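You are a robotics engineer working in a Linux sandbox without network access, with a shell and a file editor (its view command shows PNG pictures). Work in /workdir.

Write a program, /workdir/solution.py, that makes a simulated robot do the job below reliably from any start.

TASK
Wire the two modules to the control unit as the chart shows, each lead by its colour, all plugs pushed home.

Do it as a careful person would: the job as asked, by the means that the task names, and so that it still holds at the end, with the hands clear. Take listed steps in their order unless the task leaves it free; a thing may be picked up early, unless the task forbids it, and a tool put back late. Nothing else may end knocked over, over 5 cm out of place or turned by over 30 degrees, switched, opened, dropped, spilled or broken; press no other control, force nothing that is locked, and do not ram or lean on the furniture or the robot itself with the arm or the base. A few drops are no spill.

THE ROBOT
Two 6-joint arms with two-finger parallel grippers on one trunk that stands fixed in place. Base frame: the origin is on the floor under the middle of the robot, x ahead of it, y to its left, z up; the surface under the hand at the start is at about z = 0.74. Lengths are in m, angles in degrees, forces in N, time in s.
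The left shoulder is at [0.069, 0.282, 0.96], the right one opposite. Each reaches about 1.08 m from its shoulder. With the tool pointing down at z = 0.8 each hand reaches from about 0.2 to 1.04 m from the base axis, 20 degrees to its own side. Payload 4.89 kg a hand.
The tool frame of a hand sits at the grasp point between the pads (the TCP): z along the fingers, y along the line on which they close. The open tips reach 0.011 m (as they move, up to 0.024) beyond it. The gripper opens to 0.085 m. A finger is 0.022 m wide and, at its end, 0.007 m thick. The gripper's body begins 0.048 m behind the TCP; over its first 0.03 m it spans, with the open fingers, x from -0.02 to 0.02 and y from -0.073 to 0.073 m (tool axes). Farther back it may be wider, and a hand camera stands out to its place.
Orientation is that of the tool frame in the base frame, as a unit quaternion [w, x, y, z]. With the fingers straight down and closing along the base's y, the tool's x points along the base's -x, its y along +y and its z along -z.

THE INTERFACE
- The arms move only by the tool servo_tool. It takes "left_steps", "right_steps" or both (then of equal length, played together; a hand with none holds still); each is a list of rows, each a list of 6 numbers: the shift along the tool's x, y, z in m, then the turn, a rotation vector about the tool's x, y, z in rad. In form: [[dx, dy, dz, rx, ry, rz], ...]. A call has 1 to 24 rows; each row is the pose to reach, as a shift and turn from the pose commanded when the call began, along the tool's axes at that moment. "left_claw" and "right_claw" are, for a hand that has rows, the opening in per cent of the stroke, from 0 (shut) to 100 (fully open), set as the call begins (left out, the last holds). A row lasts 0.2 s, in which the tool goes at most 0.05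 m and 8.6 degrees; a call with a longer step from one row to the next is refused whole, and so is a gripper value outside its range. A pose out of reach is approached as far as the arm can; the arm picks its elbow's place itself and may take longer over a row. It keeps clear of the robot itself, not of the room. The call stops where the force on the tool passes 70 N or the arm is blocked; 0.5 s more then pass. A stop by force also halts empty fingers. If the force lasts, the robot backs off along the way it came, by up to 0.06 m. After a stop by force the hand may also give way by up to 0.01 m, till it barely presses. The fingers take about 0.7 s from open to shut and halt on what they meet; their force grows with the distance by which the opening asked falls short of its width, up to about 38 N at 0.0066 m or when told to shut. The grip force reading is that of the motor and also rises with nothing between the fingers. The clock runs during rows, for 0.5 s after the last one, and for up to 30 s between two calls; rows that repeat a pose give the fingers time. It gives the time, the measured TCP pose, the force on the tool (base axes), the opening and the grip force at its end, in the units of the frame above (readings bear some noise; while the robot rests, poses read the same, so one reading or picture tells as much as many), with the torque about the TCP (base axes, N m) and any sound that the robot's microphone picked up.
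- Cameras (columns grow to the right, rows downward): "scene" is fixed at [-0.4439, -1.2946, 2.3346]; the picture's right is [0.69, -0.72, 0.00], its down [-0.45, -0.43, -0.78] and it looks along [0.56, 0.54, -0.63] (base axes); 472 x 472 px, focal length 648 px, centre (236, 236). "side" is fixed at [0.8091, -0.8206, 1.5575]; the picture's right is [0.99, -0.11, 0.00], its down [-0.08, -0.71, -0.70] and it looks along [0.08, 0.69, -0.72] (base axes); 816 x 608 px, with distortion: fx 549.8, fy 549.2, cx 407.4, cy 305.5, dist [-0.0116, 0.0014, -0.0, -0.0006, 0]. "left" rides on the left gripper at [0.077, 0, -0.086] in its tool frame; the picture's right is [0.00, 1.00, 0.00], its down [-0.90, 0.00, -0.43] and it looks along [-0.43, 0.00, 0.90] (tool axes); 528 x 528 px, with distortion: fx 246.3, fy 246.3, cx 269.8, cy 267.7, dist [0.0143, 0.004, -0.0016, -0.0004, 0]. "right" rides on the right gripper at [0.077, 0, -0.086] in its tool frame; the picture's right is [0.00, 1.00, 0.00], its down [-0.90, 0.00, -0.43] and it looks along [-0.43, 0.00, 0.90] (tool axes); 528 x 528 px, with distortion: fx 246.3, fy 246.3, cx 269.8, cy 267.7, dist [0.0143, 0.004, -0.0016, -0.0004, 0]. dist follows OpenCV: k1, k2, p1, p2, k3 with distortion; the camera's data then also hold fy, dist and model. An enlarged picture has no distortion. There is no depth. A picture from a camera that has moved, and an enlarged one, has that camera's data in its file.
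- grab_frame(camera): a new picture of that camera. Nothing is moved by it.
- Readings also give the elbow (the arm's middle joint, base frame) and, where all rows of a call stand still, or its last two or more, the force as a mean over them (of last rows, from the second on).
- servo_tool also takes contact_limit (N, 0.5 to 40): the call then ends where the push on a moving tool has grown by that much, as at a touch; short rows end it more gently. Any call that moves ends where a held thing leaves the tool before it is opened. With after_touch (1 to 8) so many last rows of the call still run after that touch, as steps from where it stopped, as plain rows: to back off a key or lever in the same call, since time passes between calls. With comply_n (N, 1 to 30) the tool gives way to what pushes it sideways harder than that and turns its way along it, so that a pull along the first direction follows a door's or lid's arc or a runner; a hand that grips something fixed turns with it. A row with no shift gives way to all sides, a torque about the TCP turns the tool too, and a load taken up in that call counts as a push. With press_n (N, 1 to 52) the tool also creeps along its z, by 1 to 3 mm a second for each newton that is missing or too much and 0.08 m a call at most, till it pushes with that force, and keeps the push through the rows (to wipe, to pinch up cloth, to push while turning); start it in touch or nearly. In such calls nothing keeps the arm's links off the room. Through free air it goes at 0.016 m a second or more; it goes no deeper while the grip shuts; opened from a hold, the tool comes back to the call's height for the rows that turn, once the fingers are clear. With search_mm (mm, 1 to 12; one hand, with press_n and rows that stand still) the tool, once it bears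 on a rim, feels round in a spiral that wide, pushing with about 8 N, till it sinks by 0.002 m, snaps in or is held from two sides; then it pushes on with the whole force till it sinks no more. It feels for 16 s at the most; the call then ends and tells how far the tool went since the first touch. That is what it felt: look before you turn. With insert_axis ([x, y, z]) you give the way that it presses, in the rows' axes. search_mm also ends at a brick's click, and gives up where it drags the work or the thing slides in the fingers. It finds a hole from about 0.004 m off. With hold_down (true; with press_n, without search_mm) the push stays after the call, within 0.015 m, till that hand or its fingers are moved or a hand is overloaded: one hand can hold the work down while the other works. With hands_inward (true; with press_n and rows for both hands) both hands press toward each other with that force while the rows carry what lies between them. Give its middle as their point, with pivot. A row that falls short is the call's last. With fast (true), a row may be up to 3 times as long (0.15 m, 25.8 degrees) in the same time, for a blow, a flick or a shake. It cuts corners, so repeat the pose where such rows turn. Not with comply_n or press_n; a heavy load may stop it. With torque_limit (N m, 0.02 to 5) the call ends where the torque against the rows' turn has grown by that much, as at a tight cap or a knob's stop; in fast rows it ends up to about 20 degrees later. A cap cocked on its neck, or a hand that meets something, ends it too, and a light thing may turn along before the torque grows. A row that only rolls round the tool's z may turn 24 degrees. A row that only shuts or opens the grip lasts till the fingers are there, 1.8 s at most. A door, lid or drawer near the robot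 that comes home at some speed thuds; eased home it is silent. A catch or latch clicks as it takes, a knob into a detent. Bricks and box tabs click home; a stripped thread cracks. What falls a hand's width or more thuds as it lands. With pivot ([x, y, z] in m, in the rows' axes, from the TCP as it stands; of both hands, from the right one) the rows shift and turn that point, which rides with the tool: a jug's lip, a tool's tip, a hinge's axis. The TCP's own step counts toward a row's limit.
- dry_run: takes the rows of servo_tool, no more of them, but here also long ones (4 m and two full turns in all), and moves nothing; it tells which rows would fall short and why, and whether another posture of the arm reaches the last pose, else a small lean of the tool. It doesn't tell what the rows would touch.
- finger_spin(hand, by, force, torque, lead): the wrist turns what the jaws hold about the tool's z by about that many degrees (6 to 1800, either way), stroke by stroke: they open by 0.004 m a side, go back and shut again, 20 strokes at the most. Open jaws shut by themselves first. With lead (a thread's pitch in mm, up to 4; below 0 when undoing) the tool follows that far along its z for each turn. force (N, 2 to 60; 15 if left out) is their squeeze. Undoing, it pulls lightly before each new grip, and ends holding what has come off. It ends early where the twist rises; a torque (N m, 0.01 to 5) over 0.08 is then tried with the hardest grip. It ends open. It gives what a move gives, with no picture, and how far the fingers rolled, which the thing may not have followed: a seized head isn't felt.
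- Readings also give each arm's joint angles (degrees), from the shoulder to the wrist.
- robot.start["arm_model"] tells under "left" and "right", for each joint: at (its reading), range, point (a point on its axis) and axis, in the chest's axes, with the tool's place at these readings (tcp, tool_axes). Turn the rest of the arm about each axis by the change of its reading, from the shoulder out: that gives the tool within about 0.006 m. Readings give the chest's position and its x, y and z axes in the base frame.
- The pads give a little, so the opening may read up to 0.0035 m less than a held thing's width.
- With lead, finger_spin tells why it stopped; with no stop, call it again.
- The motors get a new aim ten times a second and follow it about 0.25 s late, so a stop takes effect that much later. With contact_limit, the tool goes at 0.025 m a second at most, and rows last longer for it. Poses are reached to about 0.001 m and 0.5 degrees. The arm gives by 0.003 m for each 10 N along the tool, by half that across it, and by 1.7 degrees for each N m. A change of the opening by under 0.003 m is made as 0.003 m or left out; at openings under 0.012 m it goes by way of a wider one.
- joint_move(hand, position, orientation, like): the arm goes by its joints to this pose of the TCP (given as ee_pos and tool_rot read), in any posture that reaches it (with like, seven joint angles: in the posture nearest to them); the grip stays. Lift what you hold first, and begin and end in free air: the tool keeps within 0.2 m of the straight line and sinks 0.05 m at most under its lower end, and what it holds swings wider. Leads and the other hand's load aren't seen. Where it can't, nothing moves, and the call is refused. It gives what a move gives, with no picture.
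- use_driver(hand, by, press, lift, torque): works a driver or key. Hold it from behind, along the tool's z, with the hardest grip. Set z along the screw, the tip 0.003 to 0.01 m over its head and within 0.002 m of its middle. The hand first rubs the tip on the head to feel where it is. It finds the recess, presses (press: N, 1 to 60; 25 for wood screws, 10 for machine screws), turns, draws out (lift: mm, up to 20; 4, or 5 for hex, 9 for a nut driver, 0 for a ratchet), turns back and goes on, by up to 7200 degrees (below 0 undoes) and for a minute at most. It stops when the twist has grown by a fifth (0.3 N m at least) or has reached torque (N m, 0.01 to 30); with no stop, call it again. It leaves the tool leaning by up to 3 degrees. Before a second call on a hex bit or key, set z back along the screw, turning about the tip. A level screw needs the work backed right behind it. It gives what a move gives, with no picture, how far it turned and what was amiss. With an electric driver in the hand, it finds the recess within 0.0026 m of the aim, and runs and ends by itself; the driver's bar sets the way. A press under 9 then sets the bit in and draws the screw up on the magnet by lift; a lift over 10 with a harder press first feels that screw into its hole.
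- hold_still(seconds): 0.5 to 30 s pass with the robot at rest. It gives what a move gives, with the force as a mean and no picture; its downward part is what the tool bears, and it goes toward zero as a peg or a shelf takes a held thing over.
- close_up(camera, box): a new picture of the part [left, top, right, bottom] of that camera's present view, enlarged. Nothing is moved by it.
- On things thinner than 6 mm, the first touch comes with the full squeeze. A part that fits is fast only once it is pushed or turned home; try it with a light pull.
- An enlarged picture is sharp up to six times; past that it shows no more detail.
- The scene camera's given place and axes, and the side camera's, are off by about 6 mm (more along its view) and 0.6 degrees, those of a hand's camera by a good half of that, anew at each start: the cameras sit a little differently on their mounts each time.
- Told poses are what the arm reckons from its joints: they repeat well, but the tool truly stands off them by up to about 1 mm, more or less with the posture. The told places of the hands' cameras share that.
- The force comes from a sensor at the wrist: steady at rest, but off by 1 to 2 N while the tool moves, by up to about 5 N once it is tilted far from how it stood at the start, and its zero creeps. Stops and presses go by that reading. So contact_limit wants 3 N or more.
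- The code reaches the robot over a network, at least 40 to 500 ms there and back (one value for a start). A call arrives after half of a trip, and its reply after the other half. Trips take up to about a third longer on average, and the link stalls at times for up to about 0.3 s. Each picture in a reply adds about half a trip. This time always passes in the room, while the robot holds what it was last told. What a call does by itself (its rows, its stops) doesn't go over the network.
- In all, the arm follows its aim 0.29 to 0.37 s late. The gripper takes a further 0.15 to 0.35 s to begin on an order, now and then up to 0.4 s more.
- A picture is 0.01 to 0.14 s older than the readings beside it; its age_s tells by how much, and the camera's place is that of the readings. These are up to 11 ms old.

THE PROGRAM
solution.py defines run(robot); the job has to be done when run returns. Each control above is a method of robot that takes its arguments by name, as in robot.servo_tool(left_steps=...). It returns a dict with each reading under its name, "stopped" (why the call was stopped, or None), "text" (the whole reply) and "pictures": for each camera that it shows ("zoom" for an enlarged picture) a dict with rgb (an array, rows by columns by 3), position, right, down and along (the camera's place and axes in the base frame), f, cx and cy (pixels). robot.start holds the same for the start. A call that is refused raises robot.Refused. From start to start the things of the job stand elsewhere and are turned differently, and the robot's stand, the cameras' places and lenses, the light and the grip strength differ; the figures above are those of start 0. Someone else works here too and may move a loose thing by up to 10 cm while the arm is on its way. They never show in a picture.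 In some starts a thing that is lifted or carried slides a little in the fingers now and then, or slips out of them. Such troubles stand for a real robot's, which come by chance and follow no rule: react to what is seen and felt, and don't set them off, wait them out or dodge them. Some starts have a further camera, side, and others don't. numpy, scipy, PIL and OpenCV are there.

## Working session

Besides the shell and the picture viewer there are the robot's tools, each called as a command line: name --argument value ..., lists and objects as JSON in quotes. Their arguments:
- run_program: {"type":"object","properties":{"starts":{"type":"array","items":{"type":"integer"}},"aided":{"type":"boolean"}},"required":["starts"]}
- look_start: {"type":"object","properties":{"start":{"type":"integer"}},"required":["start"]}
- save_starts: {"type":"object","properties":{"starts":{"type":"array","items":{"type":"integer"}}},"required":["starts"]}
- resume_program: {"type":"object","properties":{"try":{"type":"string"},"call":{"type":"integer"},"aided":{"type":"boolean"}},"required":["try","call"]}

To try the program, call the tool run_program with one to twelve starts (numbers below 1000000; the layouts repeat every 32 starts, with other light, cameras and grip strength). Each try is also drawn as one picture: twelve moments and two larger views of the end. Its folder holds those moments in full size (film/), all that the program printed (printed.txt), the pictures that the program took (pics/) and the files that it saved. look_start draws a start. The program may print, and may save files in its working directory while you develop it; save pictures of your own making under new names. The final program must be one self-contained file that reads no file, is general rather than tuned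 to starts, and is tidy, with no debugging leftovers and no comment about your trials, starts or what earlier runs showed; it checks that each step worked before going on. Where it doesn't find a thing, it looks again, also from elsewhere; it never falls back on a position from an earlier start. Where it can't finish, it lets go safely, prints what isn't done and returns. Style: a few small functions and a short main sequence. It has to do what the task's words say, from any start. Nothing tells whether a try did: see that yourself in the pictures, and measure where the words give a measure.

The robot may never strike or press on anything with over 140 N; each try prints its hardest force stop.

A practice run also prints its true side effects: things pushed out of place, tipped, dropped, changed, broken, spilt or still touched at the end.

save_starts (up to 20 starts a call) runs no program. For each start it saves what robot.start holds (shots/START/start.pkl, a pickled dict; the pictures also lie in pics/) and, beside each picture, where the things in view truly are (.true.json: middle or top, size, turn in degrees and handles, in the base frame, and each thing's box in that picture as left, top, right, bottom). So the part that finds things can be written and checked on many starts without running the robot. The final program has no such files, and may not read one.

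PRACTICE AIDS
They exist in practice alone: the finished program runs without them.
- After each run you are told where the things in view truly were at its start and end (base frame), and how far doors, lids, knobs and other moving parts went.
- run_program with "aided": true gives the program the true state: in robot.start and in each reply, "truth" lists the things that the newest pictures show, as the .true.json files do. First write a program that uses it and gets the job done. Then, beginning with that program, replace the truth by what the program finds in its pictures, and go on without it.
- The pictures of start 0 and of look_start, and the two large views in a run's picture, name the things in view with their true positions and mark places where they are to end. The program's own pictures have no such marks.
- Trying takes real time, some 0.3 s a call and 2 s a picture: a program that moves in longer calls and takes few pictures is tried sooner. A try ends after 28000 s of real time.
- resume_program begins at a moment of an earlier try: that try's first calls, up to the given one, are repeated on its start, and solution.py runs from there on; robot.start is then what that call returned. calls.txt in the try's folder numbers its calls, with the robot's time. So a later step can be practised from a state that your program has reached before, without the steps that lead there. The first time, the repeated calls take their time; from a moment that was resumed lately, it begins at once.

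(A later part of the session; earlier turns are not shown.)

```bash
cd /workdir && ls && wc -l src/* && cat src/1_base.py src/2_vision.py
```

```text
__pycache__
build.py
lib.py
montage.py
pics
runs
shots
solution.py
src
start0
tmp
  110 src/1_base.py
  303 src/2_vision.py
  321 src/3_robot.py
  548 src/4_job.py
   75 src/dev.txt
 1357 total
"""Wires two battery modules to their control unit as the chart on the bench shows.

The hand cameras find the boxes by their socket labels and the plugs by their colour.
The long leads are first laid out of the way, then the leads are plugged in, one by one.
"""
from itertools import product

import cv2
import numpy as np
from scipy.ndimage import map_coordinates
from scipy.optimize import least_squares, linear_sum_assignment
from scipy.spatial.transform import Rotation

LEFT, RIGHT = 1, -1

# The chart: each lead's colour and the sockets of its left and right end.
CHART = [("red", ("A", "+"), ("unit", "+")),
         ("black", ("unit", "-"), ("B", "-")),
         ("orange", ("A", "-"), ("B", "+")),
         ("blue", ("A", "OUT"), ("B", "IN")),
         ("blue", ("A", "IN"), ("unit", "LINK"))]
SHORT_LEADS = {"red": LEFT, "black": RIGHT}  # and the side of the boxes on which they are sought first

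# A box's frame: the origin on the bench under the middle of its face, x into the box, y to the left.
BENCH = 0.74
MODULE = {"IN": (0.0683, "blue"), "OUT": (0.02277, "blue"), "+": (-0.02277, "red"), "-": (-0.0683, "black")}
UNIT = {"+": (0.0506, "red"), "LINK": (0.0, "blue"), "-": (-0.0506, "black")}
LABELS = {"A": MODULE, "unit": UNIT, "B": MODULE}
BOX_SIZE = {"A": (0.2, 0.203, 0.093), "unit": (0.2, 0.172, 0.093), "B": (0.2, 0.203, 0.093)}
SOCKET_HEIGHT = 0.0422
FRONT_LABEL = np.array([[0, 0, 0.057], [0, 0.01722, 0], [0, 0, 0.02783]])  # middle and half sides
TOP_LABEL = np.array([[0.0212, 0, 0.093], [0, 0.01722, 0], [0.0152, 0, 0]])

# A plug's frame: the origin in the middle of its body, x along its nose.
BODY = np.array([0.015, 0.0085, 0.008])  # half sizes
ROUNDING = 0.0022
BOOT = np.array([[-0.015, 0.005], [-0.025, 0.0031]])  # place and radius of its two ends
NOSE = {"blue": 0.013, "red": 0.010, "orange": 0.010, "black": 0.010}
CABLE = 0.006

# The gripper.
FINGER_TIP, FINGER_HALF_WIDTH, STROKE = 0.0237, 0.011, 0.0853
GRIP_OPENING = 0.031
TRAVEL_HEIGHT = BENCH + 0.165


class Retry(Exception):
    """A step didn't work and may be tried again."""


# ---------------------------------------------------------------- poses (4 x 4 matrices)

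def pose(position=(0, 0, 0), yaw=0.0, pitch=0.0, roll=0.0):
    result = np.eye(4)
    result[:3, :3] = Rotation.from_euler("ZYX", [yaw, pitch, roll], degrees=True).as_matrix()
    result[:3, 3] = position
    return result


def twist(vector):
    """The pose of a shift and a rotation vector."""
    result = pose(vector[:3])
    result[:3, :3] = Rotation.from_rotvec(vector[3:]).as_matrix()
    return result


def untwist(frame):
    return np.r_[frame[:3, 3], Rotation.from_matrix(frame[:3, :3]).as_rotvec()]


def inverse(frame):
    return np.linalg.inv(frame)


def apply(frame, points):
    return np.asarray(points) @ frame[:3, :3].T + frame[:3, 3]


def placed(frame, position):
    result = frame.copy()
    result[:3, 3] = position
    return result


def tool_down(position=(0, 0, 0), yaw=0.0, tilt=0.0):
    """A tool that points down and leans its fingers by tilt toward yaw, with its camera behind."""
    return pose(position, yaw, 180 - tilt)


def raised(frame, height):
    return pose((0, 0, height)) @ frame


def heading(frame):
    return np.degrees(np.arctan2(frame[1, 0], frame[0, 0]))


def apart(a, b):
    """The level distance between two poses."""
    return np.linalg.norm(a[:2, 3] - b[:2, 3])


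def unit(vectors):
    return vectors / np.linalg.norm(vectors, axis=-1, keepdims=True)


def grid(*axes):
    return np.array(list(product(*axes)), float)


# ---------------------------------------------------------------- pictures

class View:
    """A picture of a hand camera. The mount error is how that camera sits off its told place."""

    def __init__(self, picture, mount_error, gripper=()):
        self.rgb = picture["rgb"].astype(np.float32)
        self.lens = picture
        self.mount_error = mount_error
        self.gripper = list(gripper)  # the corners of its parts
        self.told = pose(picture["position"])
        self.told[:3, :3] = np.column_stack([picture["right"], picture["down"], picture["along"]])

    @property
    def pose(self):
        return self.told @ twist(self.mount_error)

    def pixels(self, points, frame=None):
        """Where points fall in the picture; the frame takes them into the camera's."""
        seen = apply(inverse(self.pose) if frame is None else frame, points)
        x, y = np.moveaxis(seen[..., :2] / np.maximum(seen[..., 2:], 0.01), -1, 0)
        k1, k2, p1, p2, k3 = self.lens.get("dist", np.zeros(5))
        r2 = np.minimum(x * x + y * y, 3)
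        stretch = 1 + r2 * (k1 + r2 * (k2 + r2 * k3))
        u = x * stretch + 2 * p1 * x * y + p2 * (r2 + 2 * x * x)
        v = y * stretch + 2 * p2 * x * y + p1 * (r2 + 2 * y * y)
        return np.stack([self.lens["f"] * u + self.lens["cx"],
                         self.lens.get("fy", self.lens["f"]) * v + self.lens["cy"]], -1)

    def colours(self, pixels):
        """The colours at these pixels, NaN outside of the picture."""
        where = [pixels[..., 1] - 0.5, pixels[..., 0] - 0.5]
        return np.stack([map_coordinates(self.rgb[..., k], where, order=1, cval=np.nan) for k in range(3)], -1)

    def clear_of(self, things):
        """Which pixels show neither the gripper nor these things, each given by its corners."""
        clear = np.ones(self.rgb.shape[:2], np.uint8)
        for corners in self.gripper + things:
            cv2.fillConvexPoly(clear, cv2.convexHull(np.clip(self.pixels(corners), -9000, 9000).astype(np.int32)), 0)
        return clear

    def shows_lead(self, points, colours=("blue", "orange", "red")):
        """Which of these points appear in the colour of a lead."""
        seen = self.colours(self.pixels(points))
        return np.any([painted(seen, colour) for colour in colours], axis=0)

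    def point_at(self, pixel, height):
        """Where the line of sight through a pixel meets a level plane."""
        camera = self.pose
        ray = camera[:3, :3] @ [pixel[0] - self.lens["cx"], pixel[1] - self.lens["cy"], self.lens["f"]]
        return camera[:3, 3] + ray * (height - camera[2, 3]) / ray[2]


def strength(rgb, colour):
    """A channel in which that colour stands out from grey."""
    r, g, b = np.moveaxis(rgb, -1, 0)
    return {"blue": b - r, "red": r - g, "orange": r - b, "black": -(r + g + b) / 3}[colour]


def painted(rgb, colour, grey=150):
    """Which pixels have that colour; black is judged against the brightness of grey."""
    r, g, b = np.moveaxis(rgb, -1, 0)
    return {"blue": (b - r > 0.4 * b + 8) & (b > g),
            "red": (r - g > 0.45 * r + 8) & (g - b < 0.13 * r + 4),
            "orange": (r - b > 0.45 * r + 8) & (g - b > 0.17 * r + 4) & (g < 0.83 * r),
            "black": rgb.max(-1) < 0.48 * grey}[colour]


# ---------------------------------------------------------------- fitting outlines to pictures

def find_edges(view, frame, outline, reach):
    """Looks across an outline for the edges of its paint.

    An outline holds points, their tangents, their outward directions and their colours.
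    Returns the points whose edge was seen, the edges' pixels, their normals and the metres per pixel.
    """
    points, tangents, outwards, colours = outline
    pixels = view.pixels(points, frame)
    along = view.pixels(points + 1e-4 * tangents, frame) - pixels
    normals = unit(along[:, ::-1] * [1, -1] + 1e-9)
    normals *= np.sign(((view.pixels(points + 1e-4 * outwards, frame) - pixels) * normals).sum(1))[:, None]
    scale = max(apply(frame, points)[:, 2].mean(), 0.05) / view.lens["f"]
    steps = np.arange(-reach / scale - 4, reach / scale + 4, 0.5)
    profiles = view.colours(pixels[:, None] + steps[:, None] * normals[:, None])
    found, offsets = np.zeros(len(points), bool), np.zeros(len(points))
    for colour in set(colours):
        rows = np.flatnonzero(colours == colour)
        level = strength(profiles[rows], colour)
        inside, outside = profiles[rows, :-10], profiles[rows, 10:]
        drop = np.nan_to_num(level[:, :-10] - level[:, 10:])
        drop *= painted(inside, colour, 1.4 * outside.mean(-1))
        best = (drop * (1 - 0.4 * np.abs(steps[5:-5] / steps[0]))).argmax(1)
        window = best[:, None] + np.arange(11)
        slopes = np.clip(-np.diff(np.nan_to_num(np.take_along_axis(level, window, 1))), 1e-3, None) ** 2
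        offsets[rows] = (slopes * (steps[window[:, :-1]] + 0.25)).sum(1) / slopes.sum(1)
        found[rows] = drop[np.arange(len(rows)), best] > (18 if colour == "black" else 30)
    return points[found], (pixels + offsets[:, None] * normals)[found], normals[found], scale


def fit(sights, spread, reaches):
    """Adjusts values, about zero within their spread, till the outlines lie on their edges.

    A sight is a view, a function from the values to the thing's pose in that camera's frame
    and a function from that pose to the thing's outline.
    Returns the values and, for each sight, the share of the outline that matches.
    """
    def misses(values):
        return [((view.pixels(points, frame(values)) - pixels) * normals).sum(1) * scale
                for (view, frame, _), (points, pixels, normals, scale) in zip(sights, edges)]

    def residuals(scaled):
        off = np.concatenate(misses(scaled * spread)) / (reach / 6)
        return np.r_[np.sign(off) * np.sqrt(np.log1p(off ** 2)), scaled]

    scaled = np.zeros(len(spread))
    for reach in reaches:
        frames = [frame(scaled * spread) for _, frame, _ in sights]
        outlines = [outline(frame) for (_, _, outline), frame in zip(sights, frames)]
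        edges = [find_edges(sight[0], frame, outline, reach) for sight, frame, outline in zip(sights, frames, outlines)]
        scaled = least_squares(residuals, scaled, method="lm", max_nfev=6 * len(spread) + 6).x
    shares = [(np.abs(off) < max(0.0002, 0.7 * edge[3])).sum() / len(outline[0])
              for off, edge, outline in zip(misses(scaled * spread), edges, outlines)]
    return scaled * spread, shares


# ---------------------------------------------------------------- boxes

def label_outline(name):
    """The outline of the socket labels on a box's face and top."""
    rows = []
    for (y, colour), (middle, across, up) in product(LABELS[name].values(), (FRONT_LABEL, TOP_LABEL)):
        for out, along in ((across, up), (-across, up), (up, across), (-up, across)):
            rows += [(middle + [0, y, 0] + out + t * along, unit(along), unit(out), colour)
                     for t in np.linspace(-0.85, 0.85, 9)]
    return tuple(np.array(column) for column in zip(*rows))


def box_guesses(view, name):
    """Poses of a box that would explain a red patch in the picture, the best first."""
    points, _, outwards, colours = label_outline(name)
    count, _, stats, middles = cv2.connectedComponentsWithStats(painted(view.rgb, "red").astype(np.uint8))
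    guesses = []
    for patch in np.flatnonzero(stats[1:count, cv2.CC_STAT_AREA] > 120) + 1:
        for label, yaw, dy in product((FRONT_LABEL, TOP_LABEL), range(-30, 31, 5), (-0.004, 0, 0.004)):
            middle = view.point_at(middles[patch], BENCH + label[0, 2])
            box = pose(middle, yaw) @ pose(-label[0] - [0, LABELS[name]["+"][0] + dy, 0])
            inside, outside = (view.colours(view.pixels(apply(box, points + d * outwards))) for d in (-0.004, 0.004))
            score = sum((painted(inside, c) & ~painted(outside, c))[colours == c].sum() for c in set(colours))
            guesses.append((score, box))
    return [box for _, box in sorted(guesses, key=lambda guess: -guess[0])]


def fit_box(view, name, guess, reaches=(0.005, 0.003, 0.0015, 0.001)):
    """A box's pose as that view shows it, and how well it matches."""
    def moved(values):
        return guess @ twist(np.r_[values[:3], 0, 0, values[3]])

    outline, to_camera = label_outline(name), inverse(view.pose)
    sight = (view, lambda values: to_camera @ moved(values), lambda _: outline)
    values, shares = fit([sight], np.array([0.01, 0.01, 0.001, 0.05]), reaches)
    return moved(values), shares[0]


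def calibrate(boxes, sightings, mount_errors):
    """Refines the boxes' poses and the cameras' mount errors from (view, box name) pairs, in place."""
    def box(values, name):
        x, y, yaw = values[12:].reshape(-1, 3)[list(boxes).index(name)]
        return placed(boxes[name], [*boxes[name][:2, 3], BENCH]) @ twist([x, y, 0, 0, 0, yaw])

    def sight(view, name):
        start = 0 if view.mount_error is mount_errors[0] else 6
        outline = label_outline(name)
        return view, lambda values: inverse(view.told @ twist(values[start:start + 6])) @ box(values, name), \
            lambda _: outline

    spread = np.r_[([0.004] * 3 + [0.007] * 3) * 2, [0.01, 0.01, 0.05] * len(boxes)]
    reaches = (0.008, 0.005, 0.003, 0.0015, 0.0015)
    values, shares = fit([sight(*sighting) for sighting in sightings], spread, reaches)
    boxes.update({name: box(values, name) for name in boxes})
    mount_errors[0][:], mount_errors[1][:] = values[:6], values[6:12]
    return shares


# ---------------------------------------------------------------- plugs

# How far a plug may be off a guess, in its own frame: shifts, then roll, pitch and yaw.
LYING = (0.004, 0.004, 0.0007, 0.03, 0.03, 0.2)
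ANYHOW = (0.004, 0.004, 0.004, 0.2, 0.2, 0.2)
HELD = (0.002, 0.001, 0.002, 0.008, 0.008, 0.008)
SLIPPED = (0.004, 0.001, 0.004, 0.008, 0.1, 0.008)
SEATED = (0.004, 0.0005, 0.0005, 0.02, 0.02, 0.02)


def plug_outline(frame, colour, held=False):
    """The silhouette of a plug's body and boot; the frame is its pose in the camera's.

    The long sides of a held plug lie in the shade of the pads and are left out.
    """
    eye, core, axes, rows = inverse(frame)[:3, 3], BODY - ROUNDING, np.eye(3), []
    for axis, first, second in product(range(held, 3), (-1, 1), (-1, 1)):
        faces = np.array([first * axes[(axis + 1) % 3], second * axes[(axis + 2) % 3]])
        corner = faces.sum(0) * core
        if np.prod(faces @ (eye - corner) + 1e-9) < 0:
            out = unit(np.cross(axes[axis], eye - corner))
            out *= np.sign(out @ faces.sum(0))
            near_end = corner[0] * eye[0] > core[0] ** 2
            hidden = 0 if not near_end else 0.6 if corner[0] < 0 else 0.9  # behind the boot or the nose
            rows += [(corner + t * core * axes[axis] + ROUNDING * out, axes[axis], out, colour)
                     for t in np.linspace(-0.95, 0.95, 12) if abs(t) > hidden]
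    for side, t in product((-1, 1), (0.35, 0.55, 0.75)):
        x, radius = BOOT[0] + t * (BOOT[1] - BOOT[0])
        out = side * unit(np.cross(axes[0], eye))
        rows.append((x * axes[0] + radius * out, axes[0], out, colour))
    return tuple(np.array(column) for column in zip(*rows))


def fit_plug(view, colour, guess, spread, held=False):
    """A plug's pose as that view shows it, and how well it matches."""
    seen = inverse(view.pose) @ guess
    sight = (view, lambda values: seen @ twist(values), lambda frame: plug_outline(frame, colour, held))
    values, shares = fit([sight], np.array(spread), (0.004, 0.002, 0.001, 0.0006))
    return guess @ twist(values), shares[0]


def best_of(fits):
    return max(fits, key=lambda result: result[1], default=(None, 0))


def plug_guess(view, mask, colour, middle):
    """The flat-lying plug near that point which explains a mask best."""
    def inked(points):
        u, v = np.moveaxis(np.clip(view.pixels(points), 0, len(mask) - 1).astype(int), -1, 0)
        return mask[v, u].mean(-1)

    shifts = grid(*[(-0.005, -0.0025, 0, 0.0025, 0.005)] * 2, [0])[:, None]
    tail, nose = grid(np.linspace(-0.034, -0.018, 6), [0], [0]), grid([0.023, 0.028], [-0.003, 0.003], [0])
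    best = (-np.inf, None)
    for yaw in range(0, 360, 10):
        plug = pose(middle, yaw)
        points, _, outwards, _ = plug_outline(inverse(view.pose) @ plug, colour)
        inside, outside, on_tail, on_nose = (inked(apply(plug, part) + shifts) for part in
                                             (points - 0.002 * outwards, points + 0.002 * outwards, tail, nose))
        scores = inside - outside + 0.4 * on_tail - 0.2 * on_nose
        if scores.max() > best[0]:
            best = scores.max(), placed(plug, middle + shifts[scores.argmax(), 0])
    return best


def level_plane(area, height):
    """Points a millimetre apart over an area (x and y ranges)."""
    xs, ys = (np.arange(low, high, 0.001) for low, high in area)
    return np.stack(np.meshgrid(xs, ys, [height], indexing="ij"), -1)[:, :, 0]


def spot_plugs(view, colour, area, hidden):
    """The plugs of a colour that lie in an area (x and y ranges), each with how well it matches.

    Hidden lists the corners of things that are to be left out.
    """
    plane = level_plane(area, BENCH + BODY[2])
    if min(plane.shape[:2]) < 20:
        return []
    clear, pixels = view.clear_of(hidden), (view.pixels(plane) - 0.5).astype(np.float32)
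    on_bench = cv2.remap(clear, pixels, None, cv2.INTER_NEAREST) > 0
    if not on_bench.any():
        return []
    grey = np.median(cv2.remap(view.rgb, pixels, None, cv2.INTER_NEAREST)[on_bench])
    mask = (painted(view.rgb, colour, grey) * clear).astype(np.float32)
    own = (cv2.remap(mask, pixels, None, cv2.INTER_LINEAR) > 0.4).astype(np.uint8)
    others = view.shows_lead(plane, {"blue", "orange", "red"} - {colour}).astype(np.uint8)
    covered = cv2.morphologyEx(own, cv2.MORPH_CLOSE, np.ones((10, 10))) & cv2.dilate(others, np.ones((5, 5)))
    from_above = np.pad(own | covered, 1)
    thickness = cv2.GaussianBlur(cv2.distanceTransform(from_above, cv2.DIST_L2, 5)[1:-1, 1:-1], (0, 0), 2)
    plugs = []
    for _ in range(12):
        row, column = np.unravel_index(thickness.argmax(), thickness.shape)
        if thickness[row, column] < 5:
            break
        cv2.circle(thickness, (int(column), int(row)), 17 + int(thickness[row, column]) // 2, 0, -1)
        score, guess = plug_guess(view, mask, colour, plane[row, column])
        if score > 0.55:
            plug, share = fit_plug(view, colour, guess, LYING)
            if share > 0.4 and all(apart(plug, other) > 0.014 for other, _ in plugs):
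                plugs.append((plug, share))
    return plugs


def spot_overhang(view, colour, edge, y):
    """Where a lead leaves the bench without coming back: a pose on it that heads outward, or None."""
    plane = level_plane(((edge - 0.15, edge + 0.05), (y - 0.25, y + 0.25)), BENCH + CABLE / 2)
    mask = cv2.morphologyEx(view.shows_lead(plane, [colour]).astype(np.uint8), cv2.MORPH_CLOSE, np.ones((5, 5)))
    count, parts = cv2.connectedComponents(mask[:175])
    for part in range(1, count):
        own = parts == part
        crossings = cv2.connectedComponents(own[-1:].astype(np.uint8))[0] - 1
        if crossings == 1 and own[:145].any() and not own[:, [0, -1]].any():
            point = plane[174][own[-1]].mean(0)
            near = plane[(mask > 0) & (np.linalg.norm(plane - point, axis=-1) < 0.02)] - point
            along = np.linalg.svd(near, full_matrices=False)[2][0]
            return pose(point, np.degrees(np.arctan2(*(along[1::-1] * -np.sign(along[0])))))
    return None
```

```bash
cd /workdir && cat src/3_robot.py
```

```text
# ---------------------------------------------------------------- hands

class Hand:
    """An arm with its gripper and camera."""

    def __init__(self, robot, side):
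        self.robot, self.side = robot, side
        self.name = "left" if side == LEFT else "right"
        self.shoulder = np.add(robot.start["chest position"], robot.start["arm_model"][self.name]["point"][0])
        self.mount_error = np.zeros(6)
        self.plug = None  # the held plug's pose in the tool frame
        self.read(robot.start)
        self.camera = View(robot.start["pictures"][self.name], self.mount_error)
        self.mount = inverse(self.pose) @ self.camera.told

    def read(self, reply):
        w, x, y, z = reply[self.name + "_tool_rot"]
        self.pose = twist(np.r_[reply[self.name + "_ee_pos"], Rotation.from_quat([x, y, z, w]).as_rotvec()])
        self.force = np.array(reply[self.name + "_contact_force"])
        self.width = reply[self.name + "_grip_width"]
        self.snapped = "snap" in reply["text"]
        self.moment = np.array(reply[self.name + "_moment"])  # DEV

    def play(self, rows, opening=None, **options):
        """One call of rows; tells why it was stopped, if it was."""
        options[self.name + "_steps"] = [[float(value) for value in row] for row in rows]
        if opening is not None:
            options[self.name + "_claw"] = min(100.0, 100 * opening / STROKE)
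        try:
            reply = self.robot.servo_tool(**options)
        except self.robot.Refused as refusal:
            raise Retry(f"a move was refused: {refusal}") from None
        self.read(reply)
        if reply["stopped"]: note("   STOP", self.name, reply["stopped"][:60], self.force)  # DEV
        return reply["stopped"]

    def move(self, *goals, opening=None, step=0.045):
        """Goes through these tool poses in free air."""
        path = [self.pose]
        for goal in goals:
            path += poses_between(path[-1], goal, step)
        for first in range(1, len(path), 24):
            here = inverse(self.pose)
            stopped = self.play([untwist(here @ frame) for frame in path[first:first + 24]], opening)
            if stopped:
                raise Retry(stopped)
        if np.linalg.norm(self.pose[:3, 3] - path[-1][:3, 3]) > 0.008:
            raise Retry("the arm fell short of its goal")

    def feel_to(self, goal):
        """Goes slowly to a pose nearby, and no further than to a touch."""
        if self.play([untwist(inverse(self.pose) @ frame) for frame in poses_between(self.pose, goal, 0.01)],
                     contact_limit=4):
            self.shift([0, 0, 0.001])

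    def shift(self, offset, **options):
        """Shifts the commanded pose by an offset in base axes; tells why it was stopped, if it was."""
        count = int(np.linalg.norm(offset) / 0.02) + 1
        local = self.pose[:3, :3].T @ offset
        return self.play([np.r_[local * min(1, (k + 1) / count), 0, 0, 0] for k in range(count + 1)], **options)

    def travel(self, goal, opening=None):
        """Goes to a pose over the top of everything on the bench, unless it is close by."""
        way = untwist(inverse(self.pose) @ goal)
        if apart(self.pose, goal) < 0.04 and np.linalg.norm(way[3:]) < 0.4:
            if np.abs(way).max() > 0.003:
                self.move(goal, opening=opening)
            return
        up = [placed(frame, [*frame[:2, 3], max(frame[2, 3], TRAVEL_HEIGHT)]) for frame in (self.pose, goal)]
        if self.pose[2, 3] < TRAVEL_HEIGHT - 0.03 and opening is not None and opening > self.width + 0.02:
            self.move(up[0])
        self.move(*up, goal, opening=opening)

    def grip(self, opening):
        self.play([np.zeros(6)] * 3, opening)

    def park(self):
        self.travel(tool_down((0.55, 0.5 * self.side, BENCH + 0.27)))

    def look(self, point=None, radius=0.0):
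        """A picture: the whole one, or enlarged to a radius round a point."""
        if point is None:
            picture = self.robot.grab_frame(camera=self.name)["pictures"][self.name]
        else:
            to_camera = inverse(self.pose @ self.mount @ twist(self.mount_error))
            size = len(self.camera.rgb)
            half = np.clip(self.camera.lens["f"] * radius / max(apply(to_camera, point)[2], 0.05), size / 12, size / 2)
            middle = np.clip(self.camera.pixels(point, to_camera), half, size - half)
            box = [float(value) for value in (*(middle - half), *(middle + half))]
            picture = self.robot.close_up(camera=self.name, box=box)["pictures"]["zoom"]
        return View(picture, self.mount_error, [apply(self.pose, part) for part in gripper_parts(self.width)])

    def aimed_at(self, point, distance, yaw, tilt):
        """The tool pose that has a point at that distance, a little above the middle of the picture."""
        tool = tool_down(yaw=yaw, tilt=tilt)
        return placed(tool, point - apply(tool @ self.mount, [0, -0.15 * distance, distance]))

    def reaches(self, tool):
        """Whether the arm takes that pose with a bent elbow and with room at the wrist."""
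        wrist = apply(tool, [0, 0, -0.242]) - self.shoulder
        offset = 0.134  # of the wrist from the plane of the arm
        pan = np.arctan2(wrist[1], wrist[0]) + self.side * np.arcsin(offset / max(np.hypot(*wrist[:2]), offset))
        forearm_end = wrist - 0.1 * unit(np.cross(tool[:3, 2], [-np.sin(pan), np.cos(pan), 0]))
        return forearm_end @ forearm_end < 0.803 ** 2 + offset ** 2 and abs(tool_yaw(tool) - np.degrees(pan)) < 160


def tool_yaw(tool):
    return np.degrees(np.arctan2(-tool[0, 1], tool[1, 1]))


def poses_between(start, goal, step):
    """Tool poses from start to goal; the wrist turns the way that keeps clear of its end stops."""
    yaws = tool_yaw(start), tool_yaw(goal)
    first, last = (pose(yaw=-yaw) @ placed(frame, 0) for yaw, frame in zip(yaws, (start, goal)))
    lean, shift = untwist(inverse(first) @ last), goal[:3, 3] - start[:3, 3]
    turn = abs(yaws[1] - yaws[0]) + np.degrees(np.linalg.norm(lean))
    count = int(np.ceil(max(np.linalg.norm(shift) / step, turn / 7.5, 1e-6)))
    return [pose(start[:3, 3] + t * shift, yaws[0] + t * (yaws[1] - yaws[0])) @ first @ twist(t * lean)
            for t in np.arange(1, count + 1) / count]


def gripper_points(opening):
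    """Points on the outside of the gripper, in the tool frame; the first eight are the fingertips'."""
    sections = [(FINGER_TIP, 0.011, opening / 2), (FINGER_TIP, 0.011, opening / 2 + 0.0075),
                (0.004, 0.011, opening / 2 + 0.011), (-0.012, 0.014, opening / 2 + 0.019),
                (-0.028, 0.018, opening / 2 + 0.036), (-0.055, 0.02, 0.068), (-0.075, 0.022, 0.07),
                (-0.085, 0.04, 0.045)]
    parts = [grid((-x, x), (-y, y), [z]) for z, x, y in sections]
    camera = grid((0.06, 0.11), (-0.022, 0.022), (-0.075, -0.12))
    socket_block = grid([-0.065], (-0.025, 0.025), (-0.08, -0.14))
    return np.concatenate(parts + [camera, socket_block])


def gripper_parts(opening):
    """The corners of the gripper's pads, links and body, as they hide things from its camera."""
    inner, tip = opening / 2 - 0.001, FINGER_TIP - 0.012 * (opening / STROKE) ** 3
    pad = np.r_[grid((-0.012, 0.011), (inner, inner + 0.01), [tip]),
                grid((-0.012, 0.012), (inner, inner + 0.016), [tip - 0.04])]
    links = np.r_[grid((-0.02, 0.012), (inner - 0.003, inner + 0.025), [tip - 0.035]),
                  grid((-0.03, 0.018), (0.015, 0.075), [-0.055])]
    body = grid((-0.03, 0.01), (-0.06, 0.06), (-0.048, -0.07))
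    return [pad, links, pad * [1, -1, 1], links * [1, -1, 1], body]


# ---------------------------------------------------------------- the bench

class End:
    """One end of a lead: where its plug was seen or is sought, and the socket that it goes to."""

    def __init__(self, colour, side, box, socket):
        self.colour, self.side, self.box, self.socket = colour, side, box, socket
        self.pose = self.other = self.hand = None
        self.seen = self.home = False
        self.layer = 0  # the higher, the later it was laid over other leads

    def __str__(self):
        return f"{self.colour} plug for {self.box} {self.socket}"

    @property
    def loose(self):
        return not self.home and self.hand is None

    def seat(self, box):
        """The plug's pose when it is home in a box with that pose."""
        return box @ pose((-BODY[0], LABELS[self.box][self.socket][0], SOCKET_HEIGHT))


class Bench:
    """The hands and what they have seen."""

    def __init__(self, robot):
        self.hands = {side: Hand(robot, side) for side in (LEFT, RIGHT)}
        self.boxes, self.overviews, self.edge, self.leads = {}, {}, None, []
        for colour, left, right in CHART:
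            ends = End(colour, LEFT, *left), End(colour, RIGHT, *right)
            ends[0].other, ends[1].other = ends[1], ends[0]
            self.leads.append(ends)
        self.ends = [end for lead in self.leads for end in lead]

    @property
    def middle(self):
        return (self.boxes["A"][1, 3] + self.boxes["B"][1, 3]) / 2

    def seat(self, end):
        return end.seat(self.boxes[end.box])

    def lying(self, but=None):
        """The loose plugs whose places are known."""
        return [end for end in self.ends if end.loose and end.seen and end is not but]

    def face(self, low, high):
        """The x of the foremost face between two values of y, or else of the nearest box."""
        gaps = {name: max(box[1, 3] - 0.1 - max(low, high), min(low, high) - box[1, 3] - 0.1, 0)
                for name, box in self.boxes.items()}
        return min(self.corners(name)[:, 0].min() for name in gaps if gaps[name] == min(gaps.values()))

    def corners(self, name, margin=0.0):
        depth, width, height = BOX_SIZE[name]
        return apply(self.boxes[name], grid((-margin, depth), (-width / 2 - margin, width / 2 + margin), (0, height)))

    def gap(self, points):
        """The least distance of these points from the boxes."""
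        def from_box(name):
            depth, width, height = BOX_SIZE[name]
            beyond = np.abs(apply(inverse(self.boxes[name]), points) - [depth / 2, 0, 0]) - [depth / 2, width / 2, height]
            return np.linalg.norm(np.maximum(beyond, 0), axis=1).min()

        return min(from_box(name) for name in self.boxes)

    def go(self, hand, goal, opening=None):
        """Takes a hand to a pose, after the other has made room unless it holds a plug."""
        other = self.hands[-hand.side]
        if other.plug is None and hand.side * (goal[1, 3] - other.pose[1, 3]) < 0.45:
            other.park()
        hand.travel(goal, opening)


def search_box(view, name, near=None):
    """A box's pose in a view, or None. The modules look alike: near tells them apart."""
    guesses = [box for box in box_guesses(view, name) if near is None or abs(box[1, 3] - near) < 0.19]
    box, share = best_of(fit_box(view, name, guess) for guess in guesses[:4])
    if share < 0.8: note("  search_box", name, None if box is None else show(box), round(share, 2))  # DEV
    return box if share > 0.3 else None


def find_boxes(bench):
    """Finds the three boxes, then looks at them from several sides to calibrate the cameras."""
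    sightings = []
    for side, module in ((LEFT, "A"), (RIGHT, "B")):
        hand = bench.hands[side]
        for x, y in product((0.85, 0.75, 0.95), (0.12, 0.25, 0.0)):
            bench.go(hand, hand.aimed_at((x, side * y, BENCH + 0.06), 0.33, 0, 25), STROKE)
            view = hand.look()
            if "unit" not in bench.boxes and (box := search_box(view, "unit")) is not None:
                bench.boxes["unit"] = box
            if "unit" in bench.boxes:
                box = search_box(view, module, bench.boxes["unit"][1, 3] + side * 0.24)
                if box is not None:
                    bench.boxes[module] = box
                    break
        else:
            raise Retry(f"module {module} or the control unit wasn't found")
        for name, yaw, tilt in ((module, 35, 30), (module, 0, 10), (module, -35, 30), ("unit", -15 * side, 30)):
            middle = apply(bench.boxes[name], (0, 0, 0.065))
            bench.go(hand, hand.aimed_at(middle, 0.26, heading(bench.boxes[name]) + yaw, tilt))
            view = hand.look(middle, 0.12)
            box = search_box(view, name, middle[1])
            if box is not None:
                bench.boxes[name] = box
                sightings.append((view, name))
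    shares = calibrate(bench.boxes, sightings, [hand.mount_error for hand in bench.hands.values()])
    note("calibrated", np.round(shares, 2), {n: show(b) for n, b in bench.boxes.items()}, [np.round(h.mount_error * 1000, 1) for h in bench.hands.values()])  # DEV
    if len(shares) < 6 or np.median(shares) < 0.4:
        raise Retry("the views of the boxes don't agree")
    for end in bench.ends:
        x, y = (0.03, 0.44 * SHORT_LEADS[end.colour]) if end.colour in SHORT_LEADS else (-0.12, 0.29 * end.side)
        end.pose = pose((bench.face(-1, 1) + x, bench.middle + y, BENCH))


def find_edge(view, y):
    """The x of the bench's front edge: where the dark floor ends."""
    xs = np.arange(0.5, 0.72, 0.002)
    pixels = view.pixels(grid(xs, y + np.linspace(-0.1, 0.1, 21), [BENCH]))
    level = np.median(view.colours(pixels).mean(-1).reshape(len(xs), -1), axis=1)
    return xs[np.nan_to_num(level[3:] - level[:-3]).argmax() + 2]


def plugs_in(bench, view, colour, around, reach):
    """The loose plugs of a colour that a view shows within reach of a point."""
    hidden = [bench.corners(name, 0.002) for name in bench.boxes]
    hidden += [apply(bench.seat(end), grid((-0.022, 0.015), (-0.01, 0.01), (-0.009, 0.009)))
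               for end in bench.ends if end.home and end.colour == colour]
    front = bench.edge + 0.002 if colour == "black" else bench.edge - 0.02
    area = ((max(front, around[0] - reach), min(bench.face(-1, 1) + 0.28, around[0] + reach)),
            (max(bench.middle - 0.7, around[1] - reach), min(bench.middle + 0.7, around[1] + reach)))
    return spot_plugs(view, colour, area, hidden)


def match(bench, found, reach, least_share):
    """Tells for the loose ends which of the found plugs, listed by colour, is theirs."""
    matches = {}
    for colour, plugs in found.items():
        ends = [end for end in bench.ends if end.colour == colour and end.loose]
        plugs = [(plug, share) for plug, share in plugs if share > least_share]
        costs = np.reshape([np.sqrt(apart(end.pose, plug)) - 0.6 * share if apart(end.pose, plug) < reach else 9
                            for end in ends for plug, share in plugs], (len(ends), len(plugs)))
        matches.update({ends[row]: plugs[column][0] for row, column in zip(*linear_sum_assignment(costs))
                        if costs[row, column] < 9})
    return matches


def survey(bench, wanted):
    """Looks over the bench, from more and more places, till these ends are seen. Returns those that weren't."""
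    spots = [(hand, pose((bench.face(-1, 1) - x, bench.middle + side * y, BENCH)))
             for side, hand in bench.hands.items() if hand.plug is None
             for x, y in ((0.08, 0.27), (-0.06, 0.48), (0.05, 0.03), (0.17, 0.48), (0.19, 0.15))]
    found = {end.colour: [] for end in bench.ends if end.loose}
    missing, matches, looked = [end for end in wanted if end.loose], {}, []
    while missing and spots:
        spots.sort(key=lambda spot: min(apart(spot[1], end.pose) for end in missing))
        hand, spot = spots.pop(0)
        bench.go(hand, hand.aimed_at(spot[:3, 3], 0.32, 0, 0), STROKE)
        view = hand.look()
        if hand not in looked:
            bench.overviews[hand.side] = view
        looked.append(hand)
        bench.edge = bench.edge or find_edge(view, spot[1, 3])
        for colour, plugs in found.items():
            plugs = sorted(plugs + plugs_in(bench, view, colour, spot[:3, 3], 0.32), key=lambda plug: -plug[1])
            found[colour] = [(plug, share) for k, (plug, share) in enumerate(plugs)
                             if all(apart(plug, better) > 0.02 for better, _ in plugs[:k])]
        matches = match(bench, found, 0.22 + 0.03 * len(looked), max(0.45, 0.65 - 0.05 * len(looked)))
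        missing = [end for end in wanted if end.loose and end not in matches]
    if missing:
        matches = match(bench, found, 2, 0.45)
    for end, plug in matches.items():
        end.pose, end.seen = plug, True
    note("survey", len(looked), [str(e) for e in missing], {c: [(show(p), round(s, 2)) for p, s in f] for c, f in found.items() if f})  # DEV
    return [end for end in wanted if end.loose and end not in matches]
```

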